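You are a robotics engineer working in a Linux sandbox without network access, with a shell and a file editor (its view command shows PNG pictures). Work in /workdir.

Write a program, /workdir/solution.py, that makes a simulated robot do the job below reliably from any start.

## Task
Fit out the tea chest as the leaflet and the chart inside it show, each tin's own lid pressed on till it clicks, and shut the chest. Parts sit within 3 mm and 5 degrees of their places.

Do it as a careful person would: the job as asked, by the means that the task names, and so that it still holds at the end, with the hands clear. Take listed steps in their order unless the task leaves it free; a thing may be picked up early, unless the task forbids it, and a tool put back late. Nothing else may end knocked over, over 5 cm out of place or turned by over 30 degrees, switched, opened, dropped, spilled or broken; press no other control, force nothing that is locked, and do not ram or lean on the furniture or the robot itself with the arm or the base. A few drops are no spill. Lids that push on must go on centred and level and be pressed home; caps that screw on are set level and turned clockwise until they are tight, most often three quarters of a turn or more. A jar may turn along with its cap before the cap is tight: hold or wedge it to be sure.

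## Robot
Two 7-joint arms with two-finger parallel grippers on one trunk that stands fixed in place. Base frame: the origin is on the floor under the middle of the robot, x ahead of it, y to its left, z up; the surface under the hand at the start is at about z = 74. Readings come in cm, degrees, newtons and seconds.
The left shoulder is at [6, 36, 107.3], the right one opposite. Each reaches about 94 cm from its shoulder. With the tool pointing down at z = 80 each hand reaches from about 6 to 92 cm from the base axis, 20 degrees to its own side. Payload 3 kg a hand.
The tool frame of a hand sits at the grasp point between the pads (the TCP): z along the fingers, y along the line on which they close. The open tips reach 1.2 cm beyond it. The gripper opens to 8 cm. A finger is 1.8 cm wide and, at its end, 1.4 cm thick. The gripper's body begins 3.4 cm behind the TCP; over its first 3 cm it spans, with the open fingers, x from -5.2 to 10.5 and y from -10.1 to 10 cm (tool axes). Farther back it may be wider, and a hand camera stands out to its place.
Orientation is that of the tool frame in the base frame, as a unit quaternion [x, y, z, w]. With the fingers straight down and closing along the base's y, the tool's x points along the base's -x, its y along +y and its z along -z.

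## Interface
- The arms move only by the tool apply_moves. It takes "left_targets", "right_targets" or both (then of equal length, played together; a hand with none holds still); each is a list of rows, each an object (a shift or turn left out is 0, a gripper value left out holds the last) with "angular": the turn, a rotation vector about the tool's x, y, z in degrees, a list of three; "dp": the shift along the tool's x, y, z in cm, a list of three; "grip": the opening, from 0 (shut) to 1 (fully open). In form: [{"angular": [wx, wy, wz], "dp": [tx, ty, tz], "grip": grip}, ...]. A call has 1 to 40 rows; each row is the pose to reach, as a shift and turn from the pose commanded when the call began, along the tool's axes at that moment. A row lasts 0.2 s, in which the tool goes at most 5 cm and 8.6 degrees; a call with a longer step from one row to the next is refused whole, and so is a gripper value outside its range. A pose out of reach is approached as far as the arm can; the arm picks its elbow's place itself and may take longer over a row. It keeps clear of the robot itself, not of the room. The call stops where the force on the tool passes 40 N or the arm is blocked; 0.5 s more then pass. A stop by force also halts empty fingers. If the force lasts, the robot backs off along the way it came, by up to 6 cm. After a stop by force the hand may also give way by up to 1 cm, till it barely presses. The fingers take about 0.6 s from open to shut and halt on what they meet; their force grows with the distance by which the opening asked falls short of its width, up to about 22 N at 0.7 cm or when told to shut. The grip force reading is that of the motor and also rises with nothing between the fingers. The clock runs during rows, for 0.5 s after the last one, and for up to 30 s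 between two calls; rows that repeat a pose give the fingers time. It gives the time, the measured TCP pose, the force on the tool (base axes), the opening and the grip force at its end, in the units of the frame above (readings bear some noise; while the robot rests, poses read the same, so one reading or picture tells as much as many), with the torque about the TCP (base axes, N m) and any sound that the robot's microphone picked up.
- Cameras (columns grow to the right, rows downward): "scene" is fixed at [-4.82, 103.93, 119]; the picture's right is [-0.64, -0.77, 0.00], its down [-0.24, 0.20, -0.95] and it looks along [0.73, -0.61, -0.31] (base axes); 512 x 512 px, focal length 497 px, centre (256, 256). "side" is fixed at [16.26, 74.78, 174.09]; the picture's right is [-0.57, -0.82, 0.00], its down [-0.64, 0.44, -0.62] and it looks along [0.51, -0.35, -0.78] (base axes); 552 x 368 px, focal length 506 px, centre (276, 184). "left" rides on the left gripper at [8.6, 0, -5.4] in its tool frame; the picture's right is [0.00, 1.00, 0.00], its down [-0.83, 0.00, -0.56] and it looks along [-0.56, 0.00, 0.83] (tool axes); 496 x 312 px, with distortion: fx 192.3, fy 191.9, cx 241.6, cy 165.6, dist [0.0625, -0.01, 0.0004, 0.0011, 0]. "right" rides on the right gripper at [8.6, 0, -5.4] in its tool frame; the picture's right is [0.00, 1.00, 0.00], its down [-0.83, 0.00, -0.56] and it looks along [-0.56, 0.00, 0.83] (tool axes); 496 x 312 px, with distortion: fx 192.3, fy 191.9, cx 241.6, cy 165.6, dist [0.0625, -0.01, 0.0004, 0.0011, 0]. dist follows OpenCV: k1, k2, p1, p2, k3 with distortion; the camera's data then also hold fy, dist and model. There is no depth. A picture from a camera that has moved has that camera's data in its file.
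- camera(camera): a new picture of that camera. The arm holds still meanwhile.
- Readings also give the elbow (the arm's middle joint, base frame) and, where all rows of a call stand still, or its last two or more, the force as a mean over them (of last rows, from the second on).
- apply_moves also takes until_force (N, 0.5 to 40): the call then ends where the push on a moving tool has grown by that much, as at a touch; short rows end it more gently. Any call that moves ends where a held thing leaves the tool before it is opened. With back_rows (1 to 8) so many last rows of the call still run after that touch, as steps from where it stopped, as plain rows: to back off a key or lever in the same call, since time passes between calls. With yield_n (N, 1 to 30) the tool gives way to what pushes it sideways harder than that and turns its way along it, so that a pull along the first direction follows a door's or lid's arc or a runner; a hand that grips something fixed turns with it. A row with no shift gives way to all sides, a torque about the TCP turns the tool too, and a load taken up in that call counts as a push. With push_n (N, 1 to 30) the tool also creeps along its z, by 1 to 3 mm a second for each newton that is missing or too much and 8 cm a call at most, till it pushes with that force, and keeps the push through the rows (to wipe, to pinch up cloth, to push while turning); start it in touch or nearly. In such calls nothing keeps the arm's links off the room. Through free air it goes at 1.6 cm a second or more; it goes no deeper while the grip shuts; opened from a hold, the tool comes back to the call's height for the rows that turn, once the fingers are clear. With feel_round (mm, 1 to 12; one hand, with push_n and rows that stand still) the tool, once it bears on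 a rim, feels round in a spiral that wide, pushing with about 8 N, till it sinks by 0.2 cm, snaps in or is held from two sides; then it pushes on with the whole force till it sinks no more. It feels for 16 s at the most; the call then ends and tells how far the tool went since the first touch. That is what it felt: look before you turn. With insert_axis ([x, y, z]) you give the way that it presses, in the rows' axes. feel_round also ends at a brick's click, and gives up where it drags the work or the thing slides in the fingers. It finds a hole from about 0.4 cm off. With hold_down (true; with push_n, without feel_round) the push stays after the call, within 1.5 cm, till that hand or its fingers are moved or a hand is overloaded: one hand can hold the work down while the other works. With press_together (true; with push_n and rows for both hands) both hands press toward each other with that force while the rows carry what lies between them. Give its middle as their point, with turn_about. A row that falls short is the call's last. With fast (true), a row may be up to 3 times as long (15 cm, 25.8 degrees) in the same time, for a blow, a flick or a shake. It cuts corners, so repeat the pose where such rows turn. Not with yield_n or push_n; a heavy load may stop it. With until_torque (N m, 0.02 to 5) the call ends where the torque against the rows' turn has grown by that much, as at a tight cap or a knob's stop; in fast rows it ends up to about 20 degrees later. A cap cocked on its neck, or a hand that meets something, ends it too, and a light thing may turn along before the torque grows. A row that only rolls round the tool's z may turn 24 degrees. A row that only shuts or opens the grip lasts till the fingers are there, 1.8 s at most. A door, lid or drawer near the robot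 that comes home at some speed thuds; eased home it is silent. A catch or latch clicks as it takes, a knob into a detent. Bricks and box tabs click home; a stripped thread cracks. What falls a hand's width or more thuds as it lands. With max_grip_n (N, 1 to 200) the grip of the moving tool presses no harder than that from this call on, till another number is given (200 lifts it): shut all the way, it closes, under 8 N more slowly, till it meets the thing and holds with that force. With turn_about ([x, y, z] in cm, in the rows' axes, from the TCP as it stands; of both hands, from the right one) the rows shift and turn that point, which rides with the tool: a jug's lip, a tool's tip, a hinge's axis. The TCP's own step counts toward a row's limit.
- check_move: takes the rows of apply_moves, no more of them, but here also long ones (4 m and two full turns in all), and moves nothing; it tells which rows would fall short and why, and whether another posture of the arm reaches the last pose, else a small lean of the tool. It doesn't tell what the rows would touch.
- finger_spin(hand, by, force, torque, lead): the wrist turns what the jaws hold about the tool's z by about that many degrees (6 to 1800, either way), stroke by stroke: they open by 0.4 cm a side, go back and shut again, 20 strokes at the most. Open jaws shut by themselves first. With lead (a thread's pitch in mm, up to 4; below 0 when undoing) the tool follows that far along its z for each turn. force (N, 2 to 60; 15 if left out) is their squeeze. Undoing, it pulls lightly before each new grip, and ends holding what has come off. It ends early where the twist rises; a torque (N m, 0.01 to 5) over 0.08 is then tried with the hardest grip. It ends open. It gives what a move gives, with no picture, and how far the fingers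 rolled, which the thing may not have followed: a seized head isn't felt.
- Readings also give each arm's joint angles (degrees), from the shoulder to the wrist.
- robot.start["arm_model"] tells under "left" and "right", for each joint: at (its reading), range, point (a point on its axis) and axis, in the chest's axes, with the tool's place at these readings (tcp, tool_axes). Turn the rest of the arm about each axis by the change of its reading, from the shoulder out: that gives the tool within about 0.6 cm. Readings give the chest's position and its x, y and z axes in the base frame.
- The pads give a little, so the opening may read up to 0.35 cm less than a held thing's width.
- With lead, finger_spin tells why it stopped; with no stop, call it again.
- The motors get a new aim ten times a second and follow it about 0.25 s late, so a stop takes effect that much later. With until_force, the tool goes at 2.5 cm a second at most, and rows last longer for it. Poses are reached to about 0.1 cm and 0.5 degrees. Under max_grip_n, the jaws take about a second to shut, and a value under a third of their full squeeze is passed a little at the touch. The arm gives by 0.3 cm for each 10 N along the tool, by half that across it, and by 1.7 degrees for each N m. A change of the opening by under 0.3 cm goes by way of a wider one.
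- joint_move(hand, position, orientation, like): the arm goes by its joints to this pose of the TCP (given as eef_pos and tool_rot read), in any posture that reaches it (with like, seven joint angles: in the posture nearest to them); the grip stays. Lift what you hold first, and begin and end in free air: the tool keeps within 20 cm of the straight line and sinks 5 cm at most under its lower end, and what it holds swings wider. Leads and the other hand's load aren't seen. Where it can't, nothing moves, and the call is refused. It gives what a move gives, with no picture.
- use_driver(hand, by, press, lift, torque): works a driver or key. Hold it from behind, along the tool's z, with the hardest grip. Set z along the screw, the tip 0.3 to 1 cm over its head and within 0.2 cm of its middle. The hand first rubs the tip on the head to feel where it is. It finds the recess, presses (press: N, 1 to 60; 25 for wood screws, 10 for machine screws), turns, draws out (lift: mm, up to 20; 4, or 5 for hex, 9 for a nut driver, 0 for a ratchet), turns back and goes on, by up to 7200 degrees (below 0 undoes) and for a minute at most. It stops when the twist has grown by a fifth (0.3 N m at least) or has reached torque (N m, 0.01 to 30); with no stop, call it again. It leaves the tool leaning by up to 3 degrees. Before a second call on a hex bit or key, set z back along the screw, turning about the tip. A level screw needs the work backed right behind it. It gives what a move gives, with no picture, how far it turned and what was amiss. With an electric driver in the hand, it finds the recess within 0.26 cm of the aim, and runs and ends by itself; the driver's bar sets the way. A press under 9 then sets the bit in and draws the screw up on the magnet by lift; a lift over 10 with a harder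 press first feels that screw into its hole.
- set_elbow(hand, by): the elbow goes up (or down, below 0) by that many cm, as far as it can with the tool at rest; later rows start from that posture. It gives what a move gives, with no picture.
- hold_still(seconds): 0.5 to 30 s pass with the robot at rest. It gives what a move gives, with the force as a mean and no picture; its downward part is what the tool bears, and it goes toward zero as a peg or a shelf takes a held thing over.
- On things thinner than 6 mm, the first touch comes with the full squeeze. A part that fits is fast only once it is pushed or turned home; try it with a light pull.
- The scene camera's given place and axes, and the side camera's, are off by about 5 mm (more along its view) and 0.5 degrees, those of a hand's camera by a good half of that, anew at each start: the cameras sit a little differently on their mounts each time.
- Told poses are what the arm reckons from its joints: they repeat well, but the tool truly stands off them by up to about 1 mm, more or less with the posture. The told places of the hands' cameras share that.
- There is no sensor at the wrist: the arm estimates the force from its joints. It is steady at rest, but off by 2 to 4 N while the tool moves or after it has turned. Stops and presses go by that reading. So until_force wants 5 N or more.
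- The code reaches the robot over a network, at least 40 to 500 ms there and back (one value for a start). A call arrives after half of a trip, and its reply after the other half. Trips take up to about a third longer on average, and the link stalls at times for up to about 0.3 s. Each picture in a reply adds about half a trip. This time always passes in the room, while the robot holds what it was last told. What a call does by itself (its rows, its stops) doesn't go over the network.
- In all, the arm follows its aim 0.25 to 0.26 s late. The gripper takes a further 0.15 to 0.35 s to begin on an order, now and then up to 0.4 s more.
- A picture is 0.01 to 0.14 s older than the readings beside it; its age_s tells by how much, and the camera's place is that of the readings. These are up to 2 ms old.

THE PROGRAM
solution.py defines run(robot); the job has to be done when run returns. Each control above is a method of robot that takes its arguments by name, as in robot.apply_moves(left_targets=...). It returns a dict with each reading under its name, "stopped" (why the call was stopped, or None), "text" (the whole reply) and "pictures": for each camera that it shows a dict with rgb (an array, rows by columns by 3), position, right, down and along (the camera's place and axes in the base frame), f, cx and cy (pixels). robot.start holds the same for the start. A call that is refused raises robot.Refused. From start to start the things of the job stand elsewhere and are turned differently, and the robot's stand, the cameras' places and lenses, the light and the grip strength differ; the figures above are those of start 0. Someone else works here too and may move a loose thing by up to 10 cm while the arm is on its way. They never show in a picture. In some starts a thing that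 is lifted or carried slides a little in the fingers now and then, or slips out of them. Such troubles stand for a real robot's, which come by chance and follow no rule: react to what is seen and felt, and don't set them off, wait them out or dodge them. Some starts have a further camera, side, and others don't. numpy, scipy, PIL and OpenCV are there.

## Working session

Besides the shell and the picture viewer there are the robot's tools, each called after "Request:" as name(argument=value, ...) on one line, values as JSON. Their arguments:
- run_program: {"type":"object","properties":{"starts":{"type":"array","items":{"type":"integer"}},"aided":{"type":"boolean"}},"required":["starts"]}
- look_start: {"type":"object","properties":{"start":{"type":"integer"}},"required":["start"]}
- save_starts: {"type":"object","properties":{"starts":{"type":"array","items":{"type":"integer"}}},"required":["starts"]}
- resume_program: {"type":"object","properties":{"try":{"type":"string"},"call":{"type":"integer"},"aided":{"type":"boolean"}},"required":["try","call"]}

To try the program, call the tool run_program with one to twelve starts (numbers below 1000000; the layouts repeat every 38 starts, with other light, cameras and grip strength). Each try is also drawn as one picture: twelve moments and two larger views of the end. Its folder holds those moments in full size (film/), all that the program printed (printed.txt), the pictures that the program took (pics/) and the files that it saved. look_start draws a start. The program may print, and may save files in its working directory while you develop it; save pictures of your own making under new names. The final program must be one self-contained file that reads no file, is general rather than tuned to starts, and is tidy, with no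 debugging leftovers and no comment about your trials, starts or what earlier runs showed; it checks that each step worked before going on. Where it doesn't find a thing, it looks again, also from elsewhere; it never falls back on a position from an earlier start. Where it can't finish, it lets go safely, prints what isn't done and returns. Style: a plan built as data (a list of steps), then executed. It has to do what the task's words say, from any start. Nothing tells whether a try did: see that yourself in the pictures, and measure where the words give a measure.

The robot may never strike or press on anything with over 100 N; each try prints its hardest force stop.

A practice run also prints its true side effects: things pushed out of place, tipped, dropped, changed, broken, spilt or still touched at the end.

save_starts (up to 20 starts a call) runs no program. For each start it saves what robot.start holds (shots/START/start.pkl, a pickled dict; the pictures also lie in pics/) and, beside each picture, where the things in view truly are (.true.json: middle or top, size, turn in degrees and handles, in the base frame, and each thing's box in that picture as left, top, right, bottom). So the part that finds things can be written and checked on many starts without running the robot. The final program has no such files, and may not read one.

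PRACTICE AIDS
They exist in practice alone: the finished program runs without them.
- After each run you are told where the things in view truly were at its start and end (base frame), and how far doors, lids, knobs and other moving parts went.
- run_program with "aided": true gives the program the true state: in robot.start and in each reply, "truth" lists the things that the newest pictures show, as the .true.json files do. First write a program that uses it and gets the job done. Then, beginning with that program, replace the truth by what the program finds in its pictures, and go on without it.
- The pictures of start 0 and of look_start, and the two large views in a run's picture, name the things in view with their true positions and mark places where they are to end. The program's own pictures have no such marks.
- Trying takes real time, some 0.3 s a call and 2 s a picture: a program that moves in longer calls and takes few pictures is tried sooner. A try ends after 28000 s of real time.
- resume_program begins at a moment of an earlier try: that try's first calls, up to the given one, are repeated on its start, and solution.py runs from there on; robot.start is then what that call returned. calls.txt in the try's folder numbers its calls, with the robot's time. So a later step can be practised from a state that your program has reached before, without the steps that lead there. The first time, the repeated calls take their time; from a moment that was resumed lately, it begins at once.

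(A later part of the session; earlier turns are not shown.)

```bash
cd /workdir; cat src/p6_job.py src/p9_plan.py; cat tracing.py; cat sf.py; cat dev.py
```

```text
# ------------------------------------------------------------------ the steps

PLATE_PITCH = 15
GUARD = 7       # the push (N) at which a careful move ends


def cell_place(row, column):
    return Pose(((0.5 - row) * CELL, (1.5 - column) * CELL, FLOOR))


def plate_grip(plate):
    return tool((0, plate.offset, plate.height - 0.5), -90, PLATE_PITCH)


class Job(Bench):

    def look_round(self):
        views = self.find_chest()
        self.read_chart(self.calibrate(views))
        views += self.sweep(LOW_SURVEY)
        self.find_tray(views)
        self.take_stock(views)

    # ---- the tray

    def slide_tray(self, goal):
        """The right hand takes the tray by the rails of its nearest holder."""
        grip = Pose((*HOLDERS["first short divider"], 0)) * tool((0, -2.6, TRAY_TOP + 1.6), 90, 8)
        self.travel(self.chest * tool((-10, 4, 18), -40, 10), opening=8)
        start, end = self.tray * grip, goal * grip
        self.right.move(start.moved(Z * 16), start.moved(Z * 4), opening=3.3)
        self.right.settle(start.moved(Z * 3.2))
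        if self.right.move(start, step=0.5, until_force=GUARD):
            self.right.grip(0)
            self.right.move(self.right.pose.moved(Z * 0.03), end, step=0.8)
            self.right.settle(end)
            self.right.grip(3.3)
            self.follow_tray(Pose.flat(*(self.right.pose * grip.inverse()).p[:2], self.table, goal.yaw))
        self.right.move(self.right.pose.moved(Z * 4), self.right.pose.moved(Z * 16), PARKED)
        views = [self.look_from([self.tray * tool((-5, y, 20), yaw, 0)], 8) for y, yaw in ((6, -25),)]
        found = fit(views, tray_outline, self.tray, (1, 1, 0, 0, 0, 3), (10, 6, 3, 2))
        self.follow_tray(found.pose)

    def draw_tray(self):
        plates = [thing for thing in self.things.values() if isinstance(thing.shape, Plate)]
        for distance in range(15):
            shift = -distance * self.tray.R[:, 0]
            if all(self.left.spare_reach((plate.pose * plate_grip(plate.shape)).moved(shift)) > 1 for plate in plates):
                break
        self.slide_tray(self.tray.moved(shift))

    def return_tray(self):
        self.slide_tray(self.tray_home)

    # ---- picking up

    def pick(self, thing, grip, width):
        """Goes down from over the grip, shuts and lifts."""
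        hand = self.left
        hand.settle(grip.moved(Z * 2.2))
        if not hand.move(grip, step=0.5, until_force=GUARD):
            hand.move(grip.moved(Z * 4))
            return False
        hand.settle(grip)
        hand.grip(0)
        if abs(hand.opening - width) > 0.5:
            hand.grip(width + 2)
            hand.move(grip.moved(Z * 4))
            return False
        held = hand.pose.inverse() * thing.pose
        middle = held(Z * thing.shape.height)
        self.load, self.in_hand = thing, held.moved(-Y * middle[1])
        hand.move(hand.pose.moved(Z * 2), step=0.7)
        return True

    def let_go(self, opening):
        thing, self.load = self.load, None
        thing.pose = self.held()
        self.left.grip(opening)

    def chest_view(self):
        """A picture with the load in it, and the chest followed by that."""
        view = self.left.look()
        self.check_chest(view.without(self.held()(self.load.shape.points())))
        return view

    # ---- the dividers

    def take_divider(self, thing):
        plate = thing.shape

        def outline(eye):
            return plate.outline(eye, RAIL_HEIGHT + 0.2)

        views = [self.look_from([thing.pose * tool((-4, 4, 12), -40, 10)], 8)]
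        thing.pose = fit(views, outline, thing.pose, (0.2, 0.6, 0, 0, 0, 1), (6, 4, 2, 1.5)).pose
        views.append(self.look_from([(thing.pose * plate_grip(plate)).moved(Z * 4)], 2.8))
        thing.pose = fit(views, outline, thing.pose, (0.2, 0.3, 0, 0, 0, 1), (4, 2, 1.5)).pose
        return self.pick(thing, thing.pose * plate_grip(plate), 2 * plate.radius)

    def fit_divider(self, name, place, watch):
        thing, hand = self.things[name], self.left
        plate = thing.shape
        if not self.take_divider(thing):
            raise Unfinished("no grip")

        def at(height):
            return self.chest * place.moved(Z * height) * self.in_hand.inverse()

        self.travel(at(RIM - FLOOR + 1.0).moved(self.chest.R[:, 0] * -1.5))
        self.right.move((self.chest * watch).moved(Z * 10), self.chest * watch, opening=8)
        views = [self.chest_view(), self.right.look()]
        fit([views[1].without(self.held()(plate.points()))], open_chest_outline(self.angle), self.chest,
            (0,) * 6, (10, 6, 4, 2, 1.5), calibrate=True)
        found = fit(views, plate.outline, self.held(), (0.1, 0.4, 0.4, 3, 1, 1), (6, 4, 2, 1.5))
        self.in_hand = hand.pose.inverse() * found.pose
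        hand.move(at(RIM - FLOOR + 0.6), step=1)
        hand.settle(at(RIM - FLOOR + 0.25))
        self.right.look()
        hand.move(at(0.3), step=0.25, until_force=GUARD)
        self.right.look()
        if (self.chest * place).inverse()(self.held().p)[2] > 1:
            raise Unfinished("jammed")
        hand.move(at(-0.8), step=0.2, until_force=15)
        self.let_go(2.2)
        thing.fitted = True
        hand.move(hand.pose.moved(Z * 2.5), hand.pose.moved(Z * 5 - self.chest.R[:, 0] * 2), step=1.5)
        hand.look()
        self.right.look()
        self.right.move(self.right.pose.moved(Z * 10), PARKED)
PLAN = [
    ("find the chest and the parts, and read the chart", Job.look_round, ()),
    ("draw the tray of dividers within reach", Job.draw_tray, ()),
    ("fit the long divider", Job.fit_divider, ("long divider", Pose(Z * FLOOR), tool((-15, -6, 11), 15, 28))),
    *((f"fit the {name}", Job.fit_divider, (name, Pose.flat(0, y, FLOOR, 90), tool((-7, y - 17, 11), 65, 28)))
      for name, y in (("second short divider", CELL), ("third short divider", 0), ("first short divider", -CELL))),
    ("push the tray back", Job.return_tray, ()),
]


def run(robot):
    job = Job(robot)
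    for done, (task, step, arguments) in enumerate(PLAN):
        try:
            step(job, *arguments)
        except Unfinished as trouble:
            print(f"Stopped: {trouble}.")
            print("Not done:", "; ".join(task for task, _, _ in PLAN[done:]))
            return
    print("The tea chest is fitted out and shut.")
# ---- development tracing (not part of the final program)
import time as _time, traceback as _tb, pickle as _pickle, sys as _sys
_log = open("log.txt", "w"); _n = [0]; _job = []
def _say(*a): print(*a, file=_log, flush=True)
def _r(v, n=2): return np.round(np.asarray(v, float), n).tolist()
def _who(): return "<".join(f.name for f in _tb.extract_stack()[::-1][2:] if f.name not in ("play", "move", "run") and f.name[0] not in "_<")[:30]
_play, _look, _fit, _init, _run0 = Hand.play, Hand.look, fit, Job.__init__, run
_known = ("left_", "right_", "chest ", "time_s", "left joints", "right joints")
def _p(self, rows, **o):
    _n[0] += 1; ok = _play(self, rows, **o); j = _job[0]
    extra = [l for l in self.text.split("\n") if l and not l.startswith(_known)]
    el = [l for l in self.text.split("\n") if l.startswith(self.side + "_elbow")]
    loc = _r(j.chest.inverse()(self.pose.p)) if j.chest is not None else ""
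    _say(f"{_n[0]:3d} {self.side[0]} {_who()} n{len(rows)} {o or ''} p{_r(self.pose.p,1)} c{loc} h{self.pose.heading:.0f} F{_r(self.force,1)} w{self.opening}",
         el[0][11:] if self.side == "right" and el else "", self.stopped or "", extra or "")
    return ok
def _l(self):
    _n[0] += 1; v = _look(self); v.number = _n[0]; _say(f"{_n[0]:3d} {self.side[0]} look {_who()}"); return v
_fits = []
def fit(views, outline, pose, sigma, *a, **k):
    f = _fit(views, outline, pose, sigma, *a, **k); w = _who()
    if "recognise" not in w or len(views) == 1:
        d = pose.inverse() * f.pose
        _say(f"      fit#{len(_fits)} {w} {[v.number for v in views]} d{_r(d.p)} r{_r(d.spin(),1)} -> {_r(f.pose.p)} {f.pose.yaw:.1f} s{f.support:.2f} n{f.count}",
             f"mount {_r(views[0].hand.mount.p)} {_r(views[0].hand.mount.spin())}" if k.get("calibrate") else "")
        _fits.append([(v.number, v.hand.side, v.opening, _r([*v.hand.mount.p, *v.hand.mount.spin()], 4),
                       placed(outline(f.pose.inverse()(v.camera.p)), f.pose).astype("float32")) for v in views])
    return f
def _i(self, robot): _init(self, robot); _job.append(self)
Hand.play, Hand.look, Job.__init__ = _p, _l, _i
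def _state(j):
    P = lambda p: None if p is None else (p.p, p.R)
    return dict(chest=P(j.chest), tray=P(j.tray), tray_home=P(j.tray_home), angle=j.angle, lm=P(j.left.mount), rm=P(j.right.mount),
                chart={k: v.name for k, v in j.chart.items()}, things={k: (P(t.pose), t.fitted) for k, t in j.things.items()}, call=_n[0])
def _restore(j, s):
    P = lambda p: None if p is None else Pose(p[0], np.array(p[1]))
    j.chest, j.tray, j.tray_home, j.angle, j.left.mount, j.right.mount = P(s["chest"]), P(s["tray"]), P(s["tray_home"]), s["angle"], P(s["lm"]), P(s["rm"])
    j.chart = {k: j.things[v] for k, v in s["chart"].items()}; _n[0] = s["call"]
    for k, (p, f) in s["things"].items(): j.things[k].pose, j.things[k].fitted = P(p), f
_states = {}
def _wrap(i, task, step):
    def _w(job, *a):
        if _RESUME and i < _RESUME[0]: return
        if _RESUME and i == _RESUME[0] and not _states: _restore(job, _pickle.loads(_RESUME[1]))
        if _STOP is not None and i >= _STOP: return
        _states[i] = _state(job); _pickle.dump(_states, open("states.pkl", "wb"))
        _say(f"=== step {i} after call {_n[0]}: {task}"); t = _time.process_time()
        try: return step(job, *a)
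        finally:
            _say(f"    cpu {_time.process_time()-t:.1f}"); _pickle.dump(_fits, open("fits.pkl", "wb"))
            if i == 0: _say({k: v.name for k, v in job.chart.items()}, {k: None if t.pose is None else _r(t.pose.p, 1) for k, t in job.things.items()})
            _states[i + 1] = _state(job); _pickle.dump(_states, open("states.pkl", "wb"))
    return _w
PLAN = [(t, _wrap(i, t, s), a) for i, (t, s, a) in enumerate(PLAN)]
# sf.py run scale cols item... ; item = fN (a fit) or N (a picture)
from dev import *
import pickle
run='runs/'+sys.argv[1]; s=float(sys.argv[2]); cols=int(sys.argv[3]); F=pickle.load(open(run+'/fits.pkl','rb')); ims=[]
fs=sorted(f for f in glob.glob(run+'/pics/*.png') if not os.path.basename(f).startswith('000'))
nums=[int(l.split()[0]) for l in open(run+'/log.txt') if l.split()[2:3]==['look']]
name=dict(zip(nums,fs[-len(nums):]))
for a in sys.argv[4:]:
    if a[0]=='f':
        k,*sel=a[1:].split(':')
        for i,(n,side,op,m,E) in enumerate(F[int(k)]):
            if sel and str(i) not in sel: continue
            v=load(name[n],FakeHand(m),op); v.name=f'{a} {n}'; ims.append(draw(v,E.astype(float),s,1.5))
    else:
        v=load(name[int(a)],FakeHand()); v.name=a; ims.append(draw(v,None,s))
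sheet(ims,cols)
import json, glob, cv2, numpy as np, os, sys
from scipy.spatial.transform import Rotation
def build(parts=None):
    fs=parts or sorted(glob.glob('/workdir/src/p*.py'))
    return '\n\n'.join(open(f).read() for f in fs)
exec(build())
CAM=Pose((8.6,0,-5.4),np.array([[0,1,0],[-.8277,0,-.5612],[-.5612,0,.8277]]).T)
u,_,v=np.linalg.svd(CAM.R); CAM.R=u@v
class FakeHand:
    def __init__(s,m=None): s.mount=Pose().nudged(np.zeros(6) if m is None else np.array(m,float)); s.opening=8.
def load(f,hand,opening=8.):
    f=f[:-4] if f.endswith('.png') else f
    d=json.load(open(f+'.json')); d['rgb']=cv2.imread(f+'.png')[...,::-1]
    u,_,v=np.linalg.svd(np.array([d[k] for k in ("right","down","along")],float).T)
    hand.pose=Pose(d['position'],u@v)*CAM.inverse(); hand.opening=opening
    w=View(d,hand); w.name=f; return w
def draw(view,edges=None,s=3,span=None,image=None,pts=None,gamma=0.7,mask=False):
    im=cv2.resize(view.rgb[...,::-1],None,fx=s,fy=s,interpolation=cv2.INTER_CUBIC).clip(0,255)
    im=(255*(im/255.)**gamma).astype('uint8').copy()
    if mask: im[cv2.resize(view.free,None,fx=s,fy=s,interpolation=cv2.INTER_NEAREST)==0,2]=200
    def dot(p,c): cv2.circle(im,tuple(int(round(16*((a+.5)*s-.5))) for a in p),14,c,-1,cv2.LINE_AA,4)
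    if edges is not None and len(edges):
        if span:
            e,found,ac,ok=match(view,edges,span,view.smooth if image is None else image)
            at=view.project(e[:,:3])
            for p,q,k in zip(at,found,ok): dot(p,(0,255,0) if k and np.linalg.norm(p-q)<1 else (0,0,255))
        else:
            for p in view.project(edges[:,:3]): dot(p,(0,255,0))
    if pts is not None:
        for p in view.project(np.array(pts)).reshape(-1,2): dot(p,(255,255,0))
    im=cv2.rotate(im,cv2.ROTATE_180)
    cv2.putText(im,view.name.split('/')[-1],(5,16),0,0.5,(0,255,255),1)
    return im
def sheet(ims,cols,out='tmp/a.png'):
    ims=list(ims)
    H=max(i.shape[0] for i in ims); W=max(i.shape[1] for i in ims)
    ims=[cv2.copyMakeBorder(i,0,H-i.shape[0],0,W-i.shape[1],0) for i in ims]
    while len(ims)%cols: ims.append(np.zeros_like(ims[0]))
    cv2.imwrite(out,np.vstack([np.hstack(ims[i:i+cols]) for i in range(0,len(ims),cols)]))
def rect(view,o,u,v,ur,vr,ppc,step=1):
    import camlib
    a=np.arange(ur[0],ur[1],1/ppc); b=np.arange(vr[0],vr[1],1/ppc)
    P=np.array(o,float)+a[None,:,None]*np.array(u,float)+b[:,None,None]*np.array(v,float)
    m=view.project(P).astype('float32')
    return camlib.grid(cv2.remap(view.rgb[...,::-1].copy(),m,None,cv2.INTER_CUBIC).clip(0,255).astype('uint8'),ur,vr,ppc,step)
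```

```bash
cd /workdir; ls runs; ls runs/008_start0 runs/008_start0/pics | head -80; cat runs/008_start0/log.txt | cut -c1-220 | head -130; cat shots/0/pics/000_scene.true.json | head -c 3000
```

```text
003_start0
004_start0
005_start0
006_start0
007_start0
007_start15
007_start3
007_start30
007_start35
008_start0
009_start0
runs/008_start0:
calls.txt
film
film.png
fits.pkl
log.txt
pics
printed.txt
solution.py
states.pkl

runs/008_start0/pics:
000_left.json
000_left.png
000_right.json
000_right.png
000_scene.json
000_scene.png
000_side.json
000_side.png
004_left.json
004_left.png
006_left.json
006_left.png
009_left.json
009_left.png
011_left.json
011_left.png
014_left.json
014_left.png
016_left.json
016_left.png
019_left.json
019_left.png
021_left.json
021_left.png
024_left.json
024_left.png
029_left.json
029_left.png
032_left.json
032_left.png
034_left.json
034_left.png
036_left.json
036_left.png
057_left.json
057_left.png
059_left.json
059_left.png
062_left.json
062_left.png
077_left.json
077_left.png
078_right.json
078_right.png
084_right.json
084_right.png
087_right.json
087_right.png
091_left.json
091_left.png
093_right.json
093_right.png
097_left.json
097_left.png
099_left.json
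099_left.png
112_left.json
112_left.png
113_right.json
113_right.png
119_right.json
119_right.png
121_right.json
121_right.png
=== step 0 after call 0: find the chest and the parts, and read the chart
  1 r find_chest<look_round<_run_code<_run_module_ n7  p[39.9, -18.0, 105.0] c h0 F[-0.3, -1.0, 0.3] w8.0 : [-0.9, -38.7, 139.1]  
  2 l find_chest<look_round<_run_code<_run_module_ n10  p[61.9, 58.1, 103.1] c h0 F[0.9, 1.5, -1.5] w8.0   
  3 l look find_chest<look_round<_run_code<_run_module_
  4 l find_chest<look_round<_run_code<_run_module_ n5  p[61.9, 39.9, 102.9] c h-0 F[0.7, 0.3, -0.9] w8.0   
  5 l look find_chest<look_round<_run_code<_run_module_
  6 l find_chest<look_round<_run_code<_run_module_ n5  p[62.0, 22.2, 102.9] c h-0 F[-0.5, 0.8, -0.8] w8.0   
  7 l look find_chest<look_round<_run_code<_run_module_
  8 l find_chest<look_round<_run_code<_run_module_ n5  p[62.0, 3.9, 103.0] c h-0 F[0.2, 2.0, -1.1] w8.0   
  9 l look find_chest<look_round<_run_code<_run_module_
      fit#0 find_chest<look_round<_run_code<_run_module_ [3, 5, 7, 9] d[0.45, -0.51, -0.7] r[0.0, 0.0, 1.2] -> [74.21, 27.59, 73.3] 13.2 s0.85 n1003 
      fit#1 find_chest<look_round<_run_code<_run_module_ [3, 5, 7, 9] d[0.28, -0.19, 0.01] r[0.0, 0.0, 0.9] -> [70.98, 27.21, 74.01] 12.9 s0.25 n317 
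      fit#2 find_chest<look_round<_run_code<_run_module_ [3, 5, 7, 9] d[0.01, 0.1, 0.14] r[0.0, 0.0, 0.4] -> [64.67, 56.43, 74.14] 3.4 s0.13 n133 
      fit#3 find_chest<look_round<_run_code<_run_module_ [3, 5, 7, 9] d[0.11, -0.18, -0.41] r[0.0, 0.0, 0.9] -> [77.48, 28.52, 73.59] 12.9 s0.22 n241 
      fit#4 find_chest<look_round<_run_code<_run_module_ [3, 5, 7, 9] d[-0.16, 0.09, -0.04] r[0.0, 0.0, -0.1] -> [74.03, 27.64, 73.26] 13.1 s0.86 n1007 mount [-0.03, 0.11, -0.11] [0.44, 0.09, 0.05]
 10 l travel<look_from<sweep<calibrate<look_round< n8  p[69.1, 22.4, 93.4] c[-5.97, -4.03, 20.13] h59 F[1.0, 3.5, 0.1] w8.0   
 11 l look look_from<sweep<calibrate<look_round<_run_co
 12 l travel<look_from<sweep<calibrate<look_round< n6  p[66.2, 25.9, 92.3] c[-7.99, 0.08, 19.0] h13 F[1.2, 1.2, -0.6] w8.0   
 13 l look look_from<sweep<calibrate<look_round<_run_co
 14 l travel<look_from<sweep<calibrate<look_round< n5  p[66.2, 25.8, 84.3] c[-8.04, -0.03, 11.03] h13 F[2.9, 1.9, -1.0] w8.0   
 15 l look look_from<sweep<calibrate<look_round<_run_co
 16 l travel<look_from<sweep<calibrate<look_round< n7  p[68.1, 31.4, 89.2] c[-4.89, 5.04, 15.89] h-32 F[1.6, -0.2, -0.5] w8.0   
 17 l look look_from<sweep<calibrate<look_round<_run_co
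 18 l travel<look_from<sweep<calibrate<look_round< n6  p[68.4, 29.4, 87.3] c[-5.04, 2.99, 14.04] h-77 F[0.3, -1.6, -0.8] w8.0   
 19 l look look_from<sweep<calibrate<look_round<_run_co
      fit#5 calibrate<look_round<_run_code<_run_module_a [3, 5, 7, 9, 11, 13, 15, 17, 19] d[-0.13, -0.15, 0.67] r[0.0, 0.0, -0.1] -> [73.95, 27.46, 73.93] 13.1 s0.82 n1904 mount [-0.17, 0.28, -0.72] [0.36, 0.06, 0.07]
 20 l travel<calibrate<look_round<_run_code<_run_m n14  p[73.0, 27.2, 77.3] c[-0.94, -0.02, 3.37] h13 F[1.1, 2.3, 0.2] w0.41   
 21 l calibrate<look_round<_run_code<_run_module_a n14 {'until_force': 5} p[73.0, 27.3, 76.1] c[-0.94, 0.01, 2.21] h13 F[1.6, -1.5, -0.7] w0.41  stopped in row 11 (left hand): the force on the tool changed by as much as 
      fit#6 calibrate<look_round<_run_code<_run_module_a [3, 5, 7, 9, 11, 13, 15, 17, 19] d[-0.01, -0.01, 0.0] r[0.0, 0.0, -0.0] -> [73.93, 27.45, 73.84] 13.0 s0.81 n1898 mount [-0.18, 0.19, -0.65] [0.32, 0.06, 0.08]
 22 l travel<look_from<sweep<look_round<_run_code< n11  p[56.0, -2.0, 94.0] c[-24.11, -24.67, 20.13] h0 F[1.1, -1.2, -2.0] w8.0   
 23 l look look_from<sweep<look_round<_run_code<_run_mo
 24 l travel<look_from<sweep<look_round<_run_code< n8  p[56.0, 26.0, 94.0] c[-17.81, 2.62, 20.17] h-0 F[0.6, -2.3, -1.6] w8.0   
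 25 l look look_from<sweep<look_round<_run_code<_run_mo
 26 l travel<look_from<sweep<look_round<_run_code< n7  p[56.1, 50.0, 94.0] c[-12.28, 26.02, 20.21] h-0 F[1.6, -2.3, -1.8] w8.0   
 27 l look look_from<sweep<look_round<_run_code<_run_mo
 28 l travel<look_from<sweep<look_round<_run_code< n4  p[56.0, 64.0, 94.2] c[-9.21, 39.64, 20.34] h-0 F[1.0, -1.2, -1.8] w8.0   
 29 l look look_from<sweep<look_round<_run_code<_run_mo
      fit#7 find_tray<look_round<_run_code<_run_module_a [3, 5, 7, 9, 23, 25, 27, 29] d[-0.02, -0.09, 0.0] r[0.0, 0.0, 1.0] -> [73.64, -3.42, 73.84] -2.0 s0.72 n1461 
      fit#8 find_tray<look_round<_run_code<_run_module_a [3, 5, 7, 9, 23, 25, 27, 29] d[-0.04, 0.12, 0.0] r[0.0, 0.0, -1.9] -> [68.62, -3.21, 73.84] -1.9 s0.43 n895 
      fit#9 find_tray<look_round<_run_code<_run_module_a [3, 5, 7, 9, 23, 25, 27, 29] d[-0.16, -0.16, 0.0] r[0.0, 0.0, 0.9] -> [75.5, -3.48, 73.84] -2.1 s0.33 n663 
      fit#10 find_tray<look_round<_run_code<_run_module_a [3, 5, 7, 9, 23, 25, 27, 29] d[-0.06, -0.11, 0.0] r[0.0, 0.0, -0.5] -> [74.61, 56.55, 73.84] 2.5 s0.26 n683 
    cpu 7.0
{(0, 0): 'green tin', (0, 1): 'red tin', (0, 2): 'yellow tin', (0, 3): 'infuser', (1, 0): 'blue tin', (1, 1): 'white tin', (1, 2): 'purple tin', (1, 3): 'honey jar'} {'long divider': [87.4, -3.9, 74.7], 'first short divi
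=== step 1 after call 29: draw the tray of dividers within reach
 30 l travel<slide_tray<draw_tray<_run_code<_run_m n9  p[63.4, 29.0, 91.6] c[-9.91, 3.9, 17.74] h-27 F[0.5, -1.6, -2.0] w8.0   
 31 r slide_tray<draw_tray<_run_code<_run_module_a n15  p[77.2, -6.1, 80.2] c[-4.43, -33.41, 6.31] h88 F[2.4, -2.5, -0.7] w3.31 : [35.7, -25.8, 116.09]  
 32 r settle<slide_tray<draw_tray<_run_code<_run_m n1  p[77.3, -6.2, 79.5] c[-4.33, -33.54, 5.68] h88 F[3.1, -3.0, -0.1] w3.31 : [35.92, -25.8, 115.69]  
 33 r settle<slide_tray<draw_tray<_run_code<_run_m n1  p[77.3, -6.2, 79.5] c[-4.33, -33.49, 5.69] h88 F[2.9, -2.2, -0.4] w3.31 : [35.93, -25.91, 115.79]  
 34 r settle<slide_tray<draw_tray<_run_code<_run_m n1  p[77.2, -6.1, 79.5] c[-4.4, -33.45, 5.68] h88 F[2.7, -2.1, 0.5] w3.31 : [35.91, -25.8, 115.71]  
 35 r slide_tray<draw_tray<_run_code<_run_module_a n7 {'until_force': 7} p[77.2, -6.1, 76.4] c[-4.36, -33.47, 2.56] h88 F[-0.9, 0.1, 0.1] w3.31 : [36.3, -25.59, 113.57]  
 36 r grip<slide_tray<draw_tray<_run_code<_run_mod n1  p[77.3, -6.2, 76.4] c[-4.34, -33.49, 2.59] h88 F[-0.2, -0.3, 0.5] w2.3 : [36.3, -25.59, 113.57]  
 37 r slide_tray<draw_tray<_run_code<_run_module_a n15  p[66.4, -5.8, 76.4] c[-14.81, -30.66, 2.58] h88 F[4.0, -0.9, 2.2] w2.3 : [32.7, -25.6, 122.99]  
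 38 r settle<slide_tray<draw_tray<_run_code<_run_m n1  p[66.3, -5.8, 76.4] c[-14.95, -30.61, 2.6] h88 F[4.7, -1.1, 1.2] w2.3 : [32.6, -25.5, 123.1]  
 39 r settle<slide_tray<draw_tray<_run_code<_run_m n1  p[66.3, -5.8, 76.4] c[-14.96, -30.61, 2.59] h88 F[4.1, -0.9, 3.5] w2.3 : [32.6, -25.5, 123.1]  
 40 r settle<slide_tray<draw_tray<_run_code<_run_m n1  p[66.3, -5.8, 76.4] c[-14.96, -30.61, 2.59] h88 F[5.4, 0.9, 4.6] w2.3 : [32.6, -25.5, 123.1]  
 41 r grip<slide_tray<draw_tray<_run_code<_run_mod n1  p[66.3, -5.8, 76.4] c[-14.97, -30.61, 2.58] h88 F[-0.1, 0.2, -0.7] w3.29 : [32.6, -25.5, 123.1]  
 42 r slide_tray<draw_tray<_run_code<_run_module_a n17  p[40.2, -18.3, 104.8] c[-43.18, -36.95, 30.97] h1 F[-3.1, 1.2, 1.6] w3.29 : [-0.9, -37.81, 139.18]  
 43 l travel<look_from<slide_tray<draw_tray<_run_c n7  p[57.9, 3.2, 93.8] c[-21.11, -19.98, 19.99] h-27 F[0.3, -0.6, -1.9] w8.0   
 44 l look look_from<slide_tray<draw_tray<_run_code<_ru
      fit#11 slide_tray<draw_tray<_run_code<_run_module_a [44] d[0.2, -0.04, 0.0] r[0.0, 0.0, -0.5] -> [62.87, -3.05, 73.84] -2.5 s0.84 n111 
    cpu 0.2
=== step 2 after call 44: fit the long divider
 45 l travel<look_from<take_divider<fit_divider<_r n5  p[72.8, 0.6, 86.7] c[-7.16, -25.89, 12.89] h-42 F[0.1, -2.0, -2.4] w8.0   
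 46 l look look_from<take_divider<fit_divider<_run_code
      fit#12 take_divider<fit_divider<_run_code<_run_modu [46] d[-0.21, -0.01, 0.0] r[0.0, 0.0, 0.0] -> [76.37, -3.64, 74.74] -2.5 s0.67 n70 
 47 l travel<look_from<take_divider<fit_divider<_r n8  p[76.5, -2.0, 82.4] c[-4.17, -29.3, 8.56] h-93 F[-0.9, -3.7, -1.6] w2.78   
 48 l look look_from<take_divider<fit_divider<_run_code
      fit#13 take_divider<fit_divider<_run_code<_run_modu [46, 48] d[-0.06, -0.01, 0.0] r[0.0, 0.0, -0.0] -> [76.31, -3.66, 74.74] -2.5 s0.81 n158 
 49 l settle<pick<take_divider<fit_divider<_run_co n2  p[76.4, -1.9, 80.4] c[-4.26, -29.16, 6.57] h-93 F[-2.1, -4.0, -3.7] w2.78   
 50 l settle<pick<take_divider<fit_divider<_run_co n1  p[76.4, -1.9, 80.4] c[-4.26, -29.16, 6.56] h-92 F[-1.7, -5.5, -2.3] w2.78   
 51 l settle<pick<take_divider<fit_divider<_run_co n1  p[76.3, -2.0, 80.4] c[-4.33, -29.28, 6.54] h-92 F[-0.4, -4.1, -2.7] w2.78   
 52 l pick<take_divider<fit_divider<_run_code<_run n5 {'until_force': 7} p[76.5, -1.9, 78.3] c[-4.15, -29.21, 4.47] h-92 F[0.6, 0.7, 1.6] w2.78   
 53 l settle<pick<take_divider<fit_divider<_run_co n1  p[76.4, -1.9, 78.2] c[-4.26, -29.13, 4.35] h-92 F[0.1, 0.7, -0.4] w2.78   
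 54 l settle<pick<take_divider<fit_divider<_run_co n1  p[76.4, -2.0, 78.2] c[-4.23, -29.25, 4.4] h-93 F[-0.1, 0.3, 0.4] w2.78   
 55 l settle<pick<take_divider<fit_divider<_run_co n1  p[76.3, -1.9, 78.3] c[-4.32, -29.16, 4.44] h-92 F[-0.1, 0.1, -0.7] w2.78   
 56 l grip<pick<take_divider<fit_divider<_run_code n1  p[76.3, -1.9, 78.3] c[-4.3, -29.15, 4.44] h-92 F[1.1, 0.0, -0.4] w0.55   
 57 l pick<take_divider<fit_divider<_run_code<_run n3  p[76.3, -1.9, 80.3] c[-4.31, -29.17, 6.42] h-92 F[-0.6, 0.7, -2.3] w0.55   
 58 l travel<fit_divider<_run_code<_run_module_as_ n11  p[72.0, 28.9, 83.7] c[-1.54, 1.81, 9.83] h-77 F[0.1, -0.6, 1.5] w0.57   
 59 r fit_divider<_run_code<_run_module_as_main n14  p[60.5, 18.4, 84.8] c[-15.1, -5.81, 10.99] h28 F[-1.9, 1.0, 0.6] w7.98 : [27.61, -17.1, 122.91]  
 60 l look chest_view<fit_divider<_run_code<_run_module
      fit#14 check_chest<chest_view<fit_divider<_run_code [60] d[0.02, -0.09, 0.0] r[0.0, 0.0, 0.1] -> [73.97, 27.36, 73.84] 13.1 s0.92 n98 
 61 r look fit_divider<_run_code<_run_module_as_main
      fit#15 fit_divider<_run_code<_run_module_as_main [61] d[0.0, 0.0, 0.0] r[0.0, 0.0, 0.0] -> [73.97, 27.36, 73.84] 13.1 s0.77 n160 mount [0.11, -0.13, -0.24] [0.03, -0.06, 0.39]
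      fit#16 fit_divider<_run_code<_run_module_as_main [60, 61] d[-0.08, -0.05, 0.06] r[-0.0, -0.6, 0.0] -> [72.35, 27.1, 80.19] 13.2 s0.75 n114 
 62 l fit_divider<_run_code<_run_module_as_main n2  p[73.7, 29.1, 83.4] c[0.15, 1.73, 9.52] h-77 F[-0.3, 0.5, 0.2] w0.57   
 63 l settle<fit_divider<_run_code<_run_module_as_ n1  p[73.6, 29.1, 83.0] c[0.07, 1.77, 9.18] h-77 F[0.6, -0.1, 0.5] w0.57   
 64 l settle<fit_divider<_run_code<_run_module_as_ n1  p[73.7, 29.1, 82.9] c[0.15, 1.77, 9.09] h-77 F[-0.9, 0.3, -0.5] w0.57   
 65 l settle<fit_divider<_run_code<_run_module_as_ n1  p[73.7, 29.1, 82.9] c[0.15, 1.77, 9.09] h-77 F[-0.5, 0.6, -0.2] w0.57   
 66 r look fit_divider<_run_code<_run_module_as_main
 67 l fit_divider<_run_code<_run_module_as_main n17 {'until_force': 7} p[73.6, 29.1, 78.8] c[0.06, 1.79, 4.96] h-77 F[0.6, -0.5, 0.6] w0.55   
 68 r look fit_divider<_run_code<_run_module_as_main
 69 l fit_divider<_run_code<_run_module_as_main n6 {'until_force': 15} p[73.6, 29.1, 78.4] c[0.06, 1.8, 4.54] h-77 F[-0.1, 1.7, 0.4] w0.55  stopped in row 6 (left hand): the force on the tool changed by as much as was as
 70 l grip<let_go<fit_divider<_run_code<_run_modul n1  p[73.6, 29.1, 78.4] c[0.06, 1.78, 4.54] h-77 F[-0.2, 1.9, 0.4] w2.16   
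 71 l fit_divider<_run_code<_run_module_as_main n5  p[71.7, 28.7, 83.3] c[-1.88, 1.83, 9.48] h-77 F[0.5, 0.9, -1.4] w2.16   
 72 l look fit_divider<_run_code<_run_module_as_main
 73 r look fit_divider<_run_code<_run_module_as_main
 74 r fit_divider<_run_code<_run_module_as_main n14  p[40.0, -18.0, 105.0] c[-43.36, -36.5, 31.18] h0 F[-2.7, 2.6, 0.5] w7.98 : [-1.4, -37.71, 139.12]  
    cpu 0.4
=== step 3 after call 74: fit the second short divider
 75 l travel<look_from<take_divider<fit_divider<_r n7  p[68.2, 8.2, 86.9] c[-9.99, -17.39, 13.02] h-42 F[0.1, 1.9, -1.8] w8.0   
 76 l look look_from<take_divider<fit_divider<_run_code
      fit#17 take_divider<fit_divider<_run_code<_run_modu [76] d[-0.35, -0.1, 0.0] r[0.0, 0.0, 0.3] -> [71.56, 3.98, 74.74] -2.2 s0.94 n66 
 77 l travel<look_from<take_divider<fit_divider<_r n8  p[71.6, 6.0, 82.2] c[-7.19, -20.26, 8.31] h-92 F[-1.4, 0.2, 0.1] w2.78   
 78 l look look_from<take_divider<fit_divider<_run_code
      fit#18 take_divider<fit_divider<_run_code<_run_modu [76, 78] d[-0.06, 0.0, 0.0] r[0.0, 0.0, -0.1] -> [71.51, 3.99, 74.74] -2.3 s0.94 n134 
 79 l settle<pick<take_divider<fit_divider<_run_co n2  p[71.6, 6.0, 80.5] c[-7.13, -20.23, 6.63] h-92 F[-1.1, 1.4, 0.1] w2.78   
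 80 l settle<pick<take_divider<fit_divider<_run_co n1  p[71.6, 6.0, 80.5] c[-7.22, -20.27, 6.64] h-92 F[-0.8, 1.7, -0.2] w2.78   
 81 l settle<pick<take_divider<fit_divider<_run_co n1  p[71.6, 5.9, 80.4] c[-7.16, -20.32, 6.59] h-93 F[-1.9, 0.3, -0.2] w2.78   
 82 l pick<take_divider<fit_divider<_run_code<_run n5 {'until_force': 7} p[71.6, 6.0, 78.2] c[-7.2, -20.21, 4.4] h-92 F[1.3, 0.4, 1.0] w2.78   
 83 l settle<pick<take_divider<fit_divider<_run_co n1  p[71.6, 6.0, 78.2] c[-7.14, -20.29, 4.41] h-92 F[1.0, 0.6, -0.4] w2.78   
 84 l settle<pick<take_divider<fit_divider<_run_co n1  p[71.6, 6.0, 78.3] c[-7.15, -20.28, 4.42] h-92 F[1.2, 0.0, -0.4] w2.78   
 85 l grip<pick<take_divider<fit_divider<_run_code n1  p[71.6, 6.0, 78.3] c[-7.14, -20.29, 4.42] h-92 F[2.1, 0.3, 0.0] w0.55   
 86 l pick<take_divider<fit_divider<_run_code<_run n3  p[71.6, 6.0, 80.3] c[-7.19, -20.31, 6.42] h-92 F[1.2, 0.6, -1.4] w0.57   
 87 l travel<fit_divider<_run_code<_run_module_as_ n17  p[69.3, 32.6, 83.7] c[-3.37, 6.2, 9.85] h13 F[3.2, 3.8, 2.0] w0.57   
 88 r fit_divider<_run_code<_run_module_as_main n15  p[69.5, 15.1, 84.6] c[-7.13, -10.9, 10.8] h78 F[-0.4, 1.2, 0.2] w7.98 : [33.29, -21.2, 117.29]  
 89 l look chest_view<fit_divider<_run_code<_run_module
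      fit#19 check_chest<chest_view<fit_divider<_run_code [89] d[-0.04, 0.08, 0.0] r[0.0, 0.0, 0.1] -> [73.91, 27.43, 73.84] 13.2 s0.70 n125 
 90 r look fit_divider<_run_code<_run_module_as_main
      fit#20 fit_divider<_run_code<_run_module_as_main [90] d[0.0, 0.0, 0.0] r[0.0, 0.0, 0.0] -> [73.91, 27.43, 73.84] 13.2 s0.76 n181 mount [0.21, -0.18, -0.32] [-0.07, -0.02, 0.26]
      fit#21 fit_divider<_run_code<_run_module_as_main [89, 90] d[-0.04, 0.35, -0.03] r[1.0, -0.0, 0.2] -> [70.89, 32.97, 80.14] 103.0 s0.84 n105 
 91 l fit_divider<_run_code<_run_module_as_main n2  p[70.8, 33.2, 83.3] c[-1.68, 6.28, 9.44] h13 F[2.5, 3.2, 2.5] w0.57   
 92 l settle<fit_divider<_run_code<_run_module_as_ n1  p[70.8, 33.1, 83.0] c[-1.78, 6.25, 9.19] h13 F[3.6, 2.7, 0.6] w0.57   
 93 l settle<fit_divider<_run_code<_run_module_as_ n1  p[70.9, 33.1, 83.0] c[-1.64, 6.22, 9.19] h13 F[2.4, 4.0, 1.2] w0.57   
 94 l settle<fit_divider<_run_code<_run_module_as_ n1  p[70.8, 33.2, 83.0] c[-1.69, 6.3, 9.2] h13 F[4.0, 3.9, 1.7] w0.57   
 95 r look fit_divider<_run_code<_run_module_as_main
 96 l fit_divider<_run_code<_run_module_as_main n18 {'until_force': 7} p[70.8, 33.1, 80.1] c[-1.77, 6.23, 6.28] h13 F[-0.5, 0.7, 0.1] w0.57  stopped in row 14 (left hand): the force on the tool changed by as much as was 
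 97 r look fit_divider<_run_code<_run_module_as_main
    cpu 0.4
{"time_s": 0.0, "things": [{"name": "tea chest", "centre": [74.0, 27.5, 76.7], "size": [26.2, 13.8, 5.4], "yaw": -77.0, "tilt": 0, "foot_top_z": [74.0, 79.4], "box": [231, 253, 342, 319]}, {"name": "long divider", "centre": [87.5, -3.9, 76.9], "size": [24.9, 0.6, 4.0], "yaw": -92.0, "tilt": 0, "foot_top_z": [74.9, 78.9], "box": [303, 231, 364, 257]}, {"name": "short divider", "centre": [82.8, 3.8, 76.9], "size": [12.5, 0.6, 4.0], "yaw": -92.0, "tilt": 0, "foot_top_z": [74.9, 78.9], "box": [313, 242, 346, 259]}, {"name": "short divider", "centre": [82.3, -11.2, 76.9], "size": [12.5, 0.6, 4.0], "yaw": -92.0, "tilt": 0, "foot_top_z": [74.9, 78.9], "box": [350, 233, 380, 248]}, {"name": "short divider", "centre": [77.5, -3.6, 76.9], "size": [12.5, 0.6, 4.0], "yaw": -92.0, "tilt": 0, "foot_top_z": [74.9, 78.9], "box": [345, 242, 377, 264]}, {"name": "green tea tin", "centre": [73.1, 49.5, 78.0], "size": [5.0, 5.0, 6.2], "yaw": -102.0, "tilt": 0, "foot_top_z": [74.9, 81.1], "box": [203, 285, 227, 321]}, {"name": "red tea tin", "centre": [63.6, 66.4, 78.0], "size": [5.0, 5.0, 6.2], "yaw": -88.0, "tilt": 0, "foot_top_z": [74.9, 81.1], "box": [151, 323, 182, 369]}, {"name": "yellow tea tin", "centre": [81.9, 58.3, 78.0], "size": [5.0, 5.0, 6.2], "yaw": -74.0, "tilt": 0, "foot_top_z": [74.9, 81.1], "box": [143, 283, 168, 319]}, {"name": "blue tea tin", "centre": [64.1, 49.2, 78.0], "size": [5.0, 5.0, 6.2], "yaw": -102.0, "tilt": 0, "foot_top_z": [74.9, 81.1], "box": [230, 298, 256, 337]}, {"name": "white tea tin", "centre": [72.6, 66.6, 78.0], "size": [5.0, 5.0, 6.2], "yaw": -88.0, "tilt": 0, "foot_top_z": [74.9, 81.1], "box": [126, 307, 155, 349]}, {"name": "purple tea tin", "centre": [63.9, 57.8, 78.0], "size": [5.0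, 5.0, 6.2], "yaw": -74.0, "tilt": 0, "foot_top_z": [74.9, 81.1], "box": [193, 310, 221, 352]}, {"name": "tea infuser", "centre": [81.6, 66.9, 78.2], "size": [5.0, 5.0, 6.6], "yaw": -178.0, "tilt": 0, "foot_top_z": [74.9, 81.5], "box": [103, 291, 130, 331]}, {"name": "small honey jar", "centre": [72.9, 58.0, 78.1], "size": [4.8, 4.8, 6.4], "yaw": -88.0, "tilt": 0, "foot_top_z": [74.9, 81.3], "box": [167, 295, 193, 334]}, {"name": "green tin lid", "centre": [70.8, -3.3, 75.6], "size": [5.3, 5.3, 1.4], "yaw": 178.0, "tilt": 0, "foot_top_z": [74.9, 76.3], "box": [370, 258, 390, 269]}, {"name": "red tin lid", "centre": [61.9, -12.2, 75.6], "size": [5.3, 5.3, 1.4], "yaw": 178.0, "tilt": 0, "foot_top_z": [74.9, 76.3], "box": [418, 259, 439, 271]}, {"name": "yellow tin lid", "centre": [62.6, 6.2, 75.6], "size": [5.3, 5.3, 1.4], "yaw": 178.0, "tilt": 0, "foot_top_z": [74.9, 76.3], "box": [373, 274, 395, 286]}]}
```

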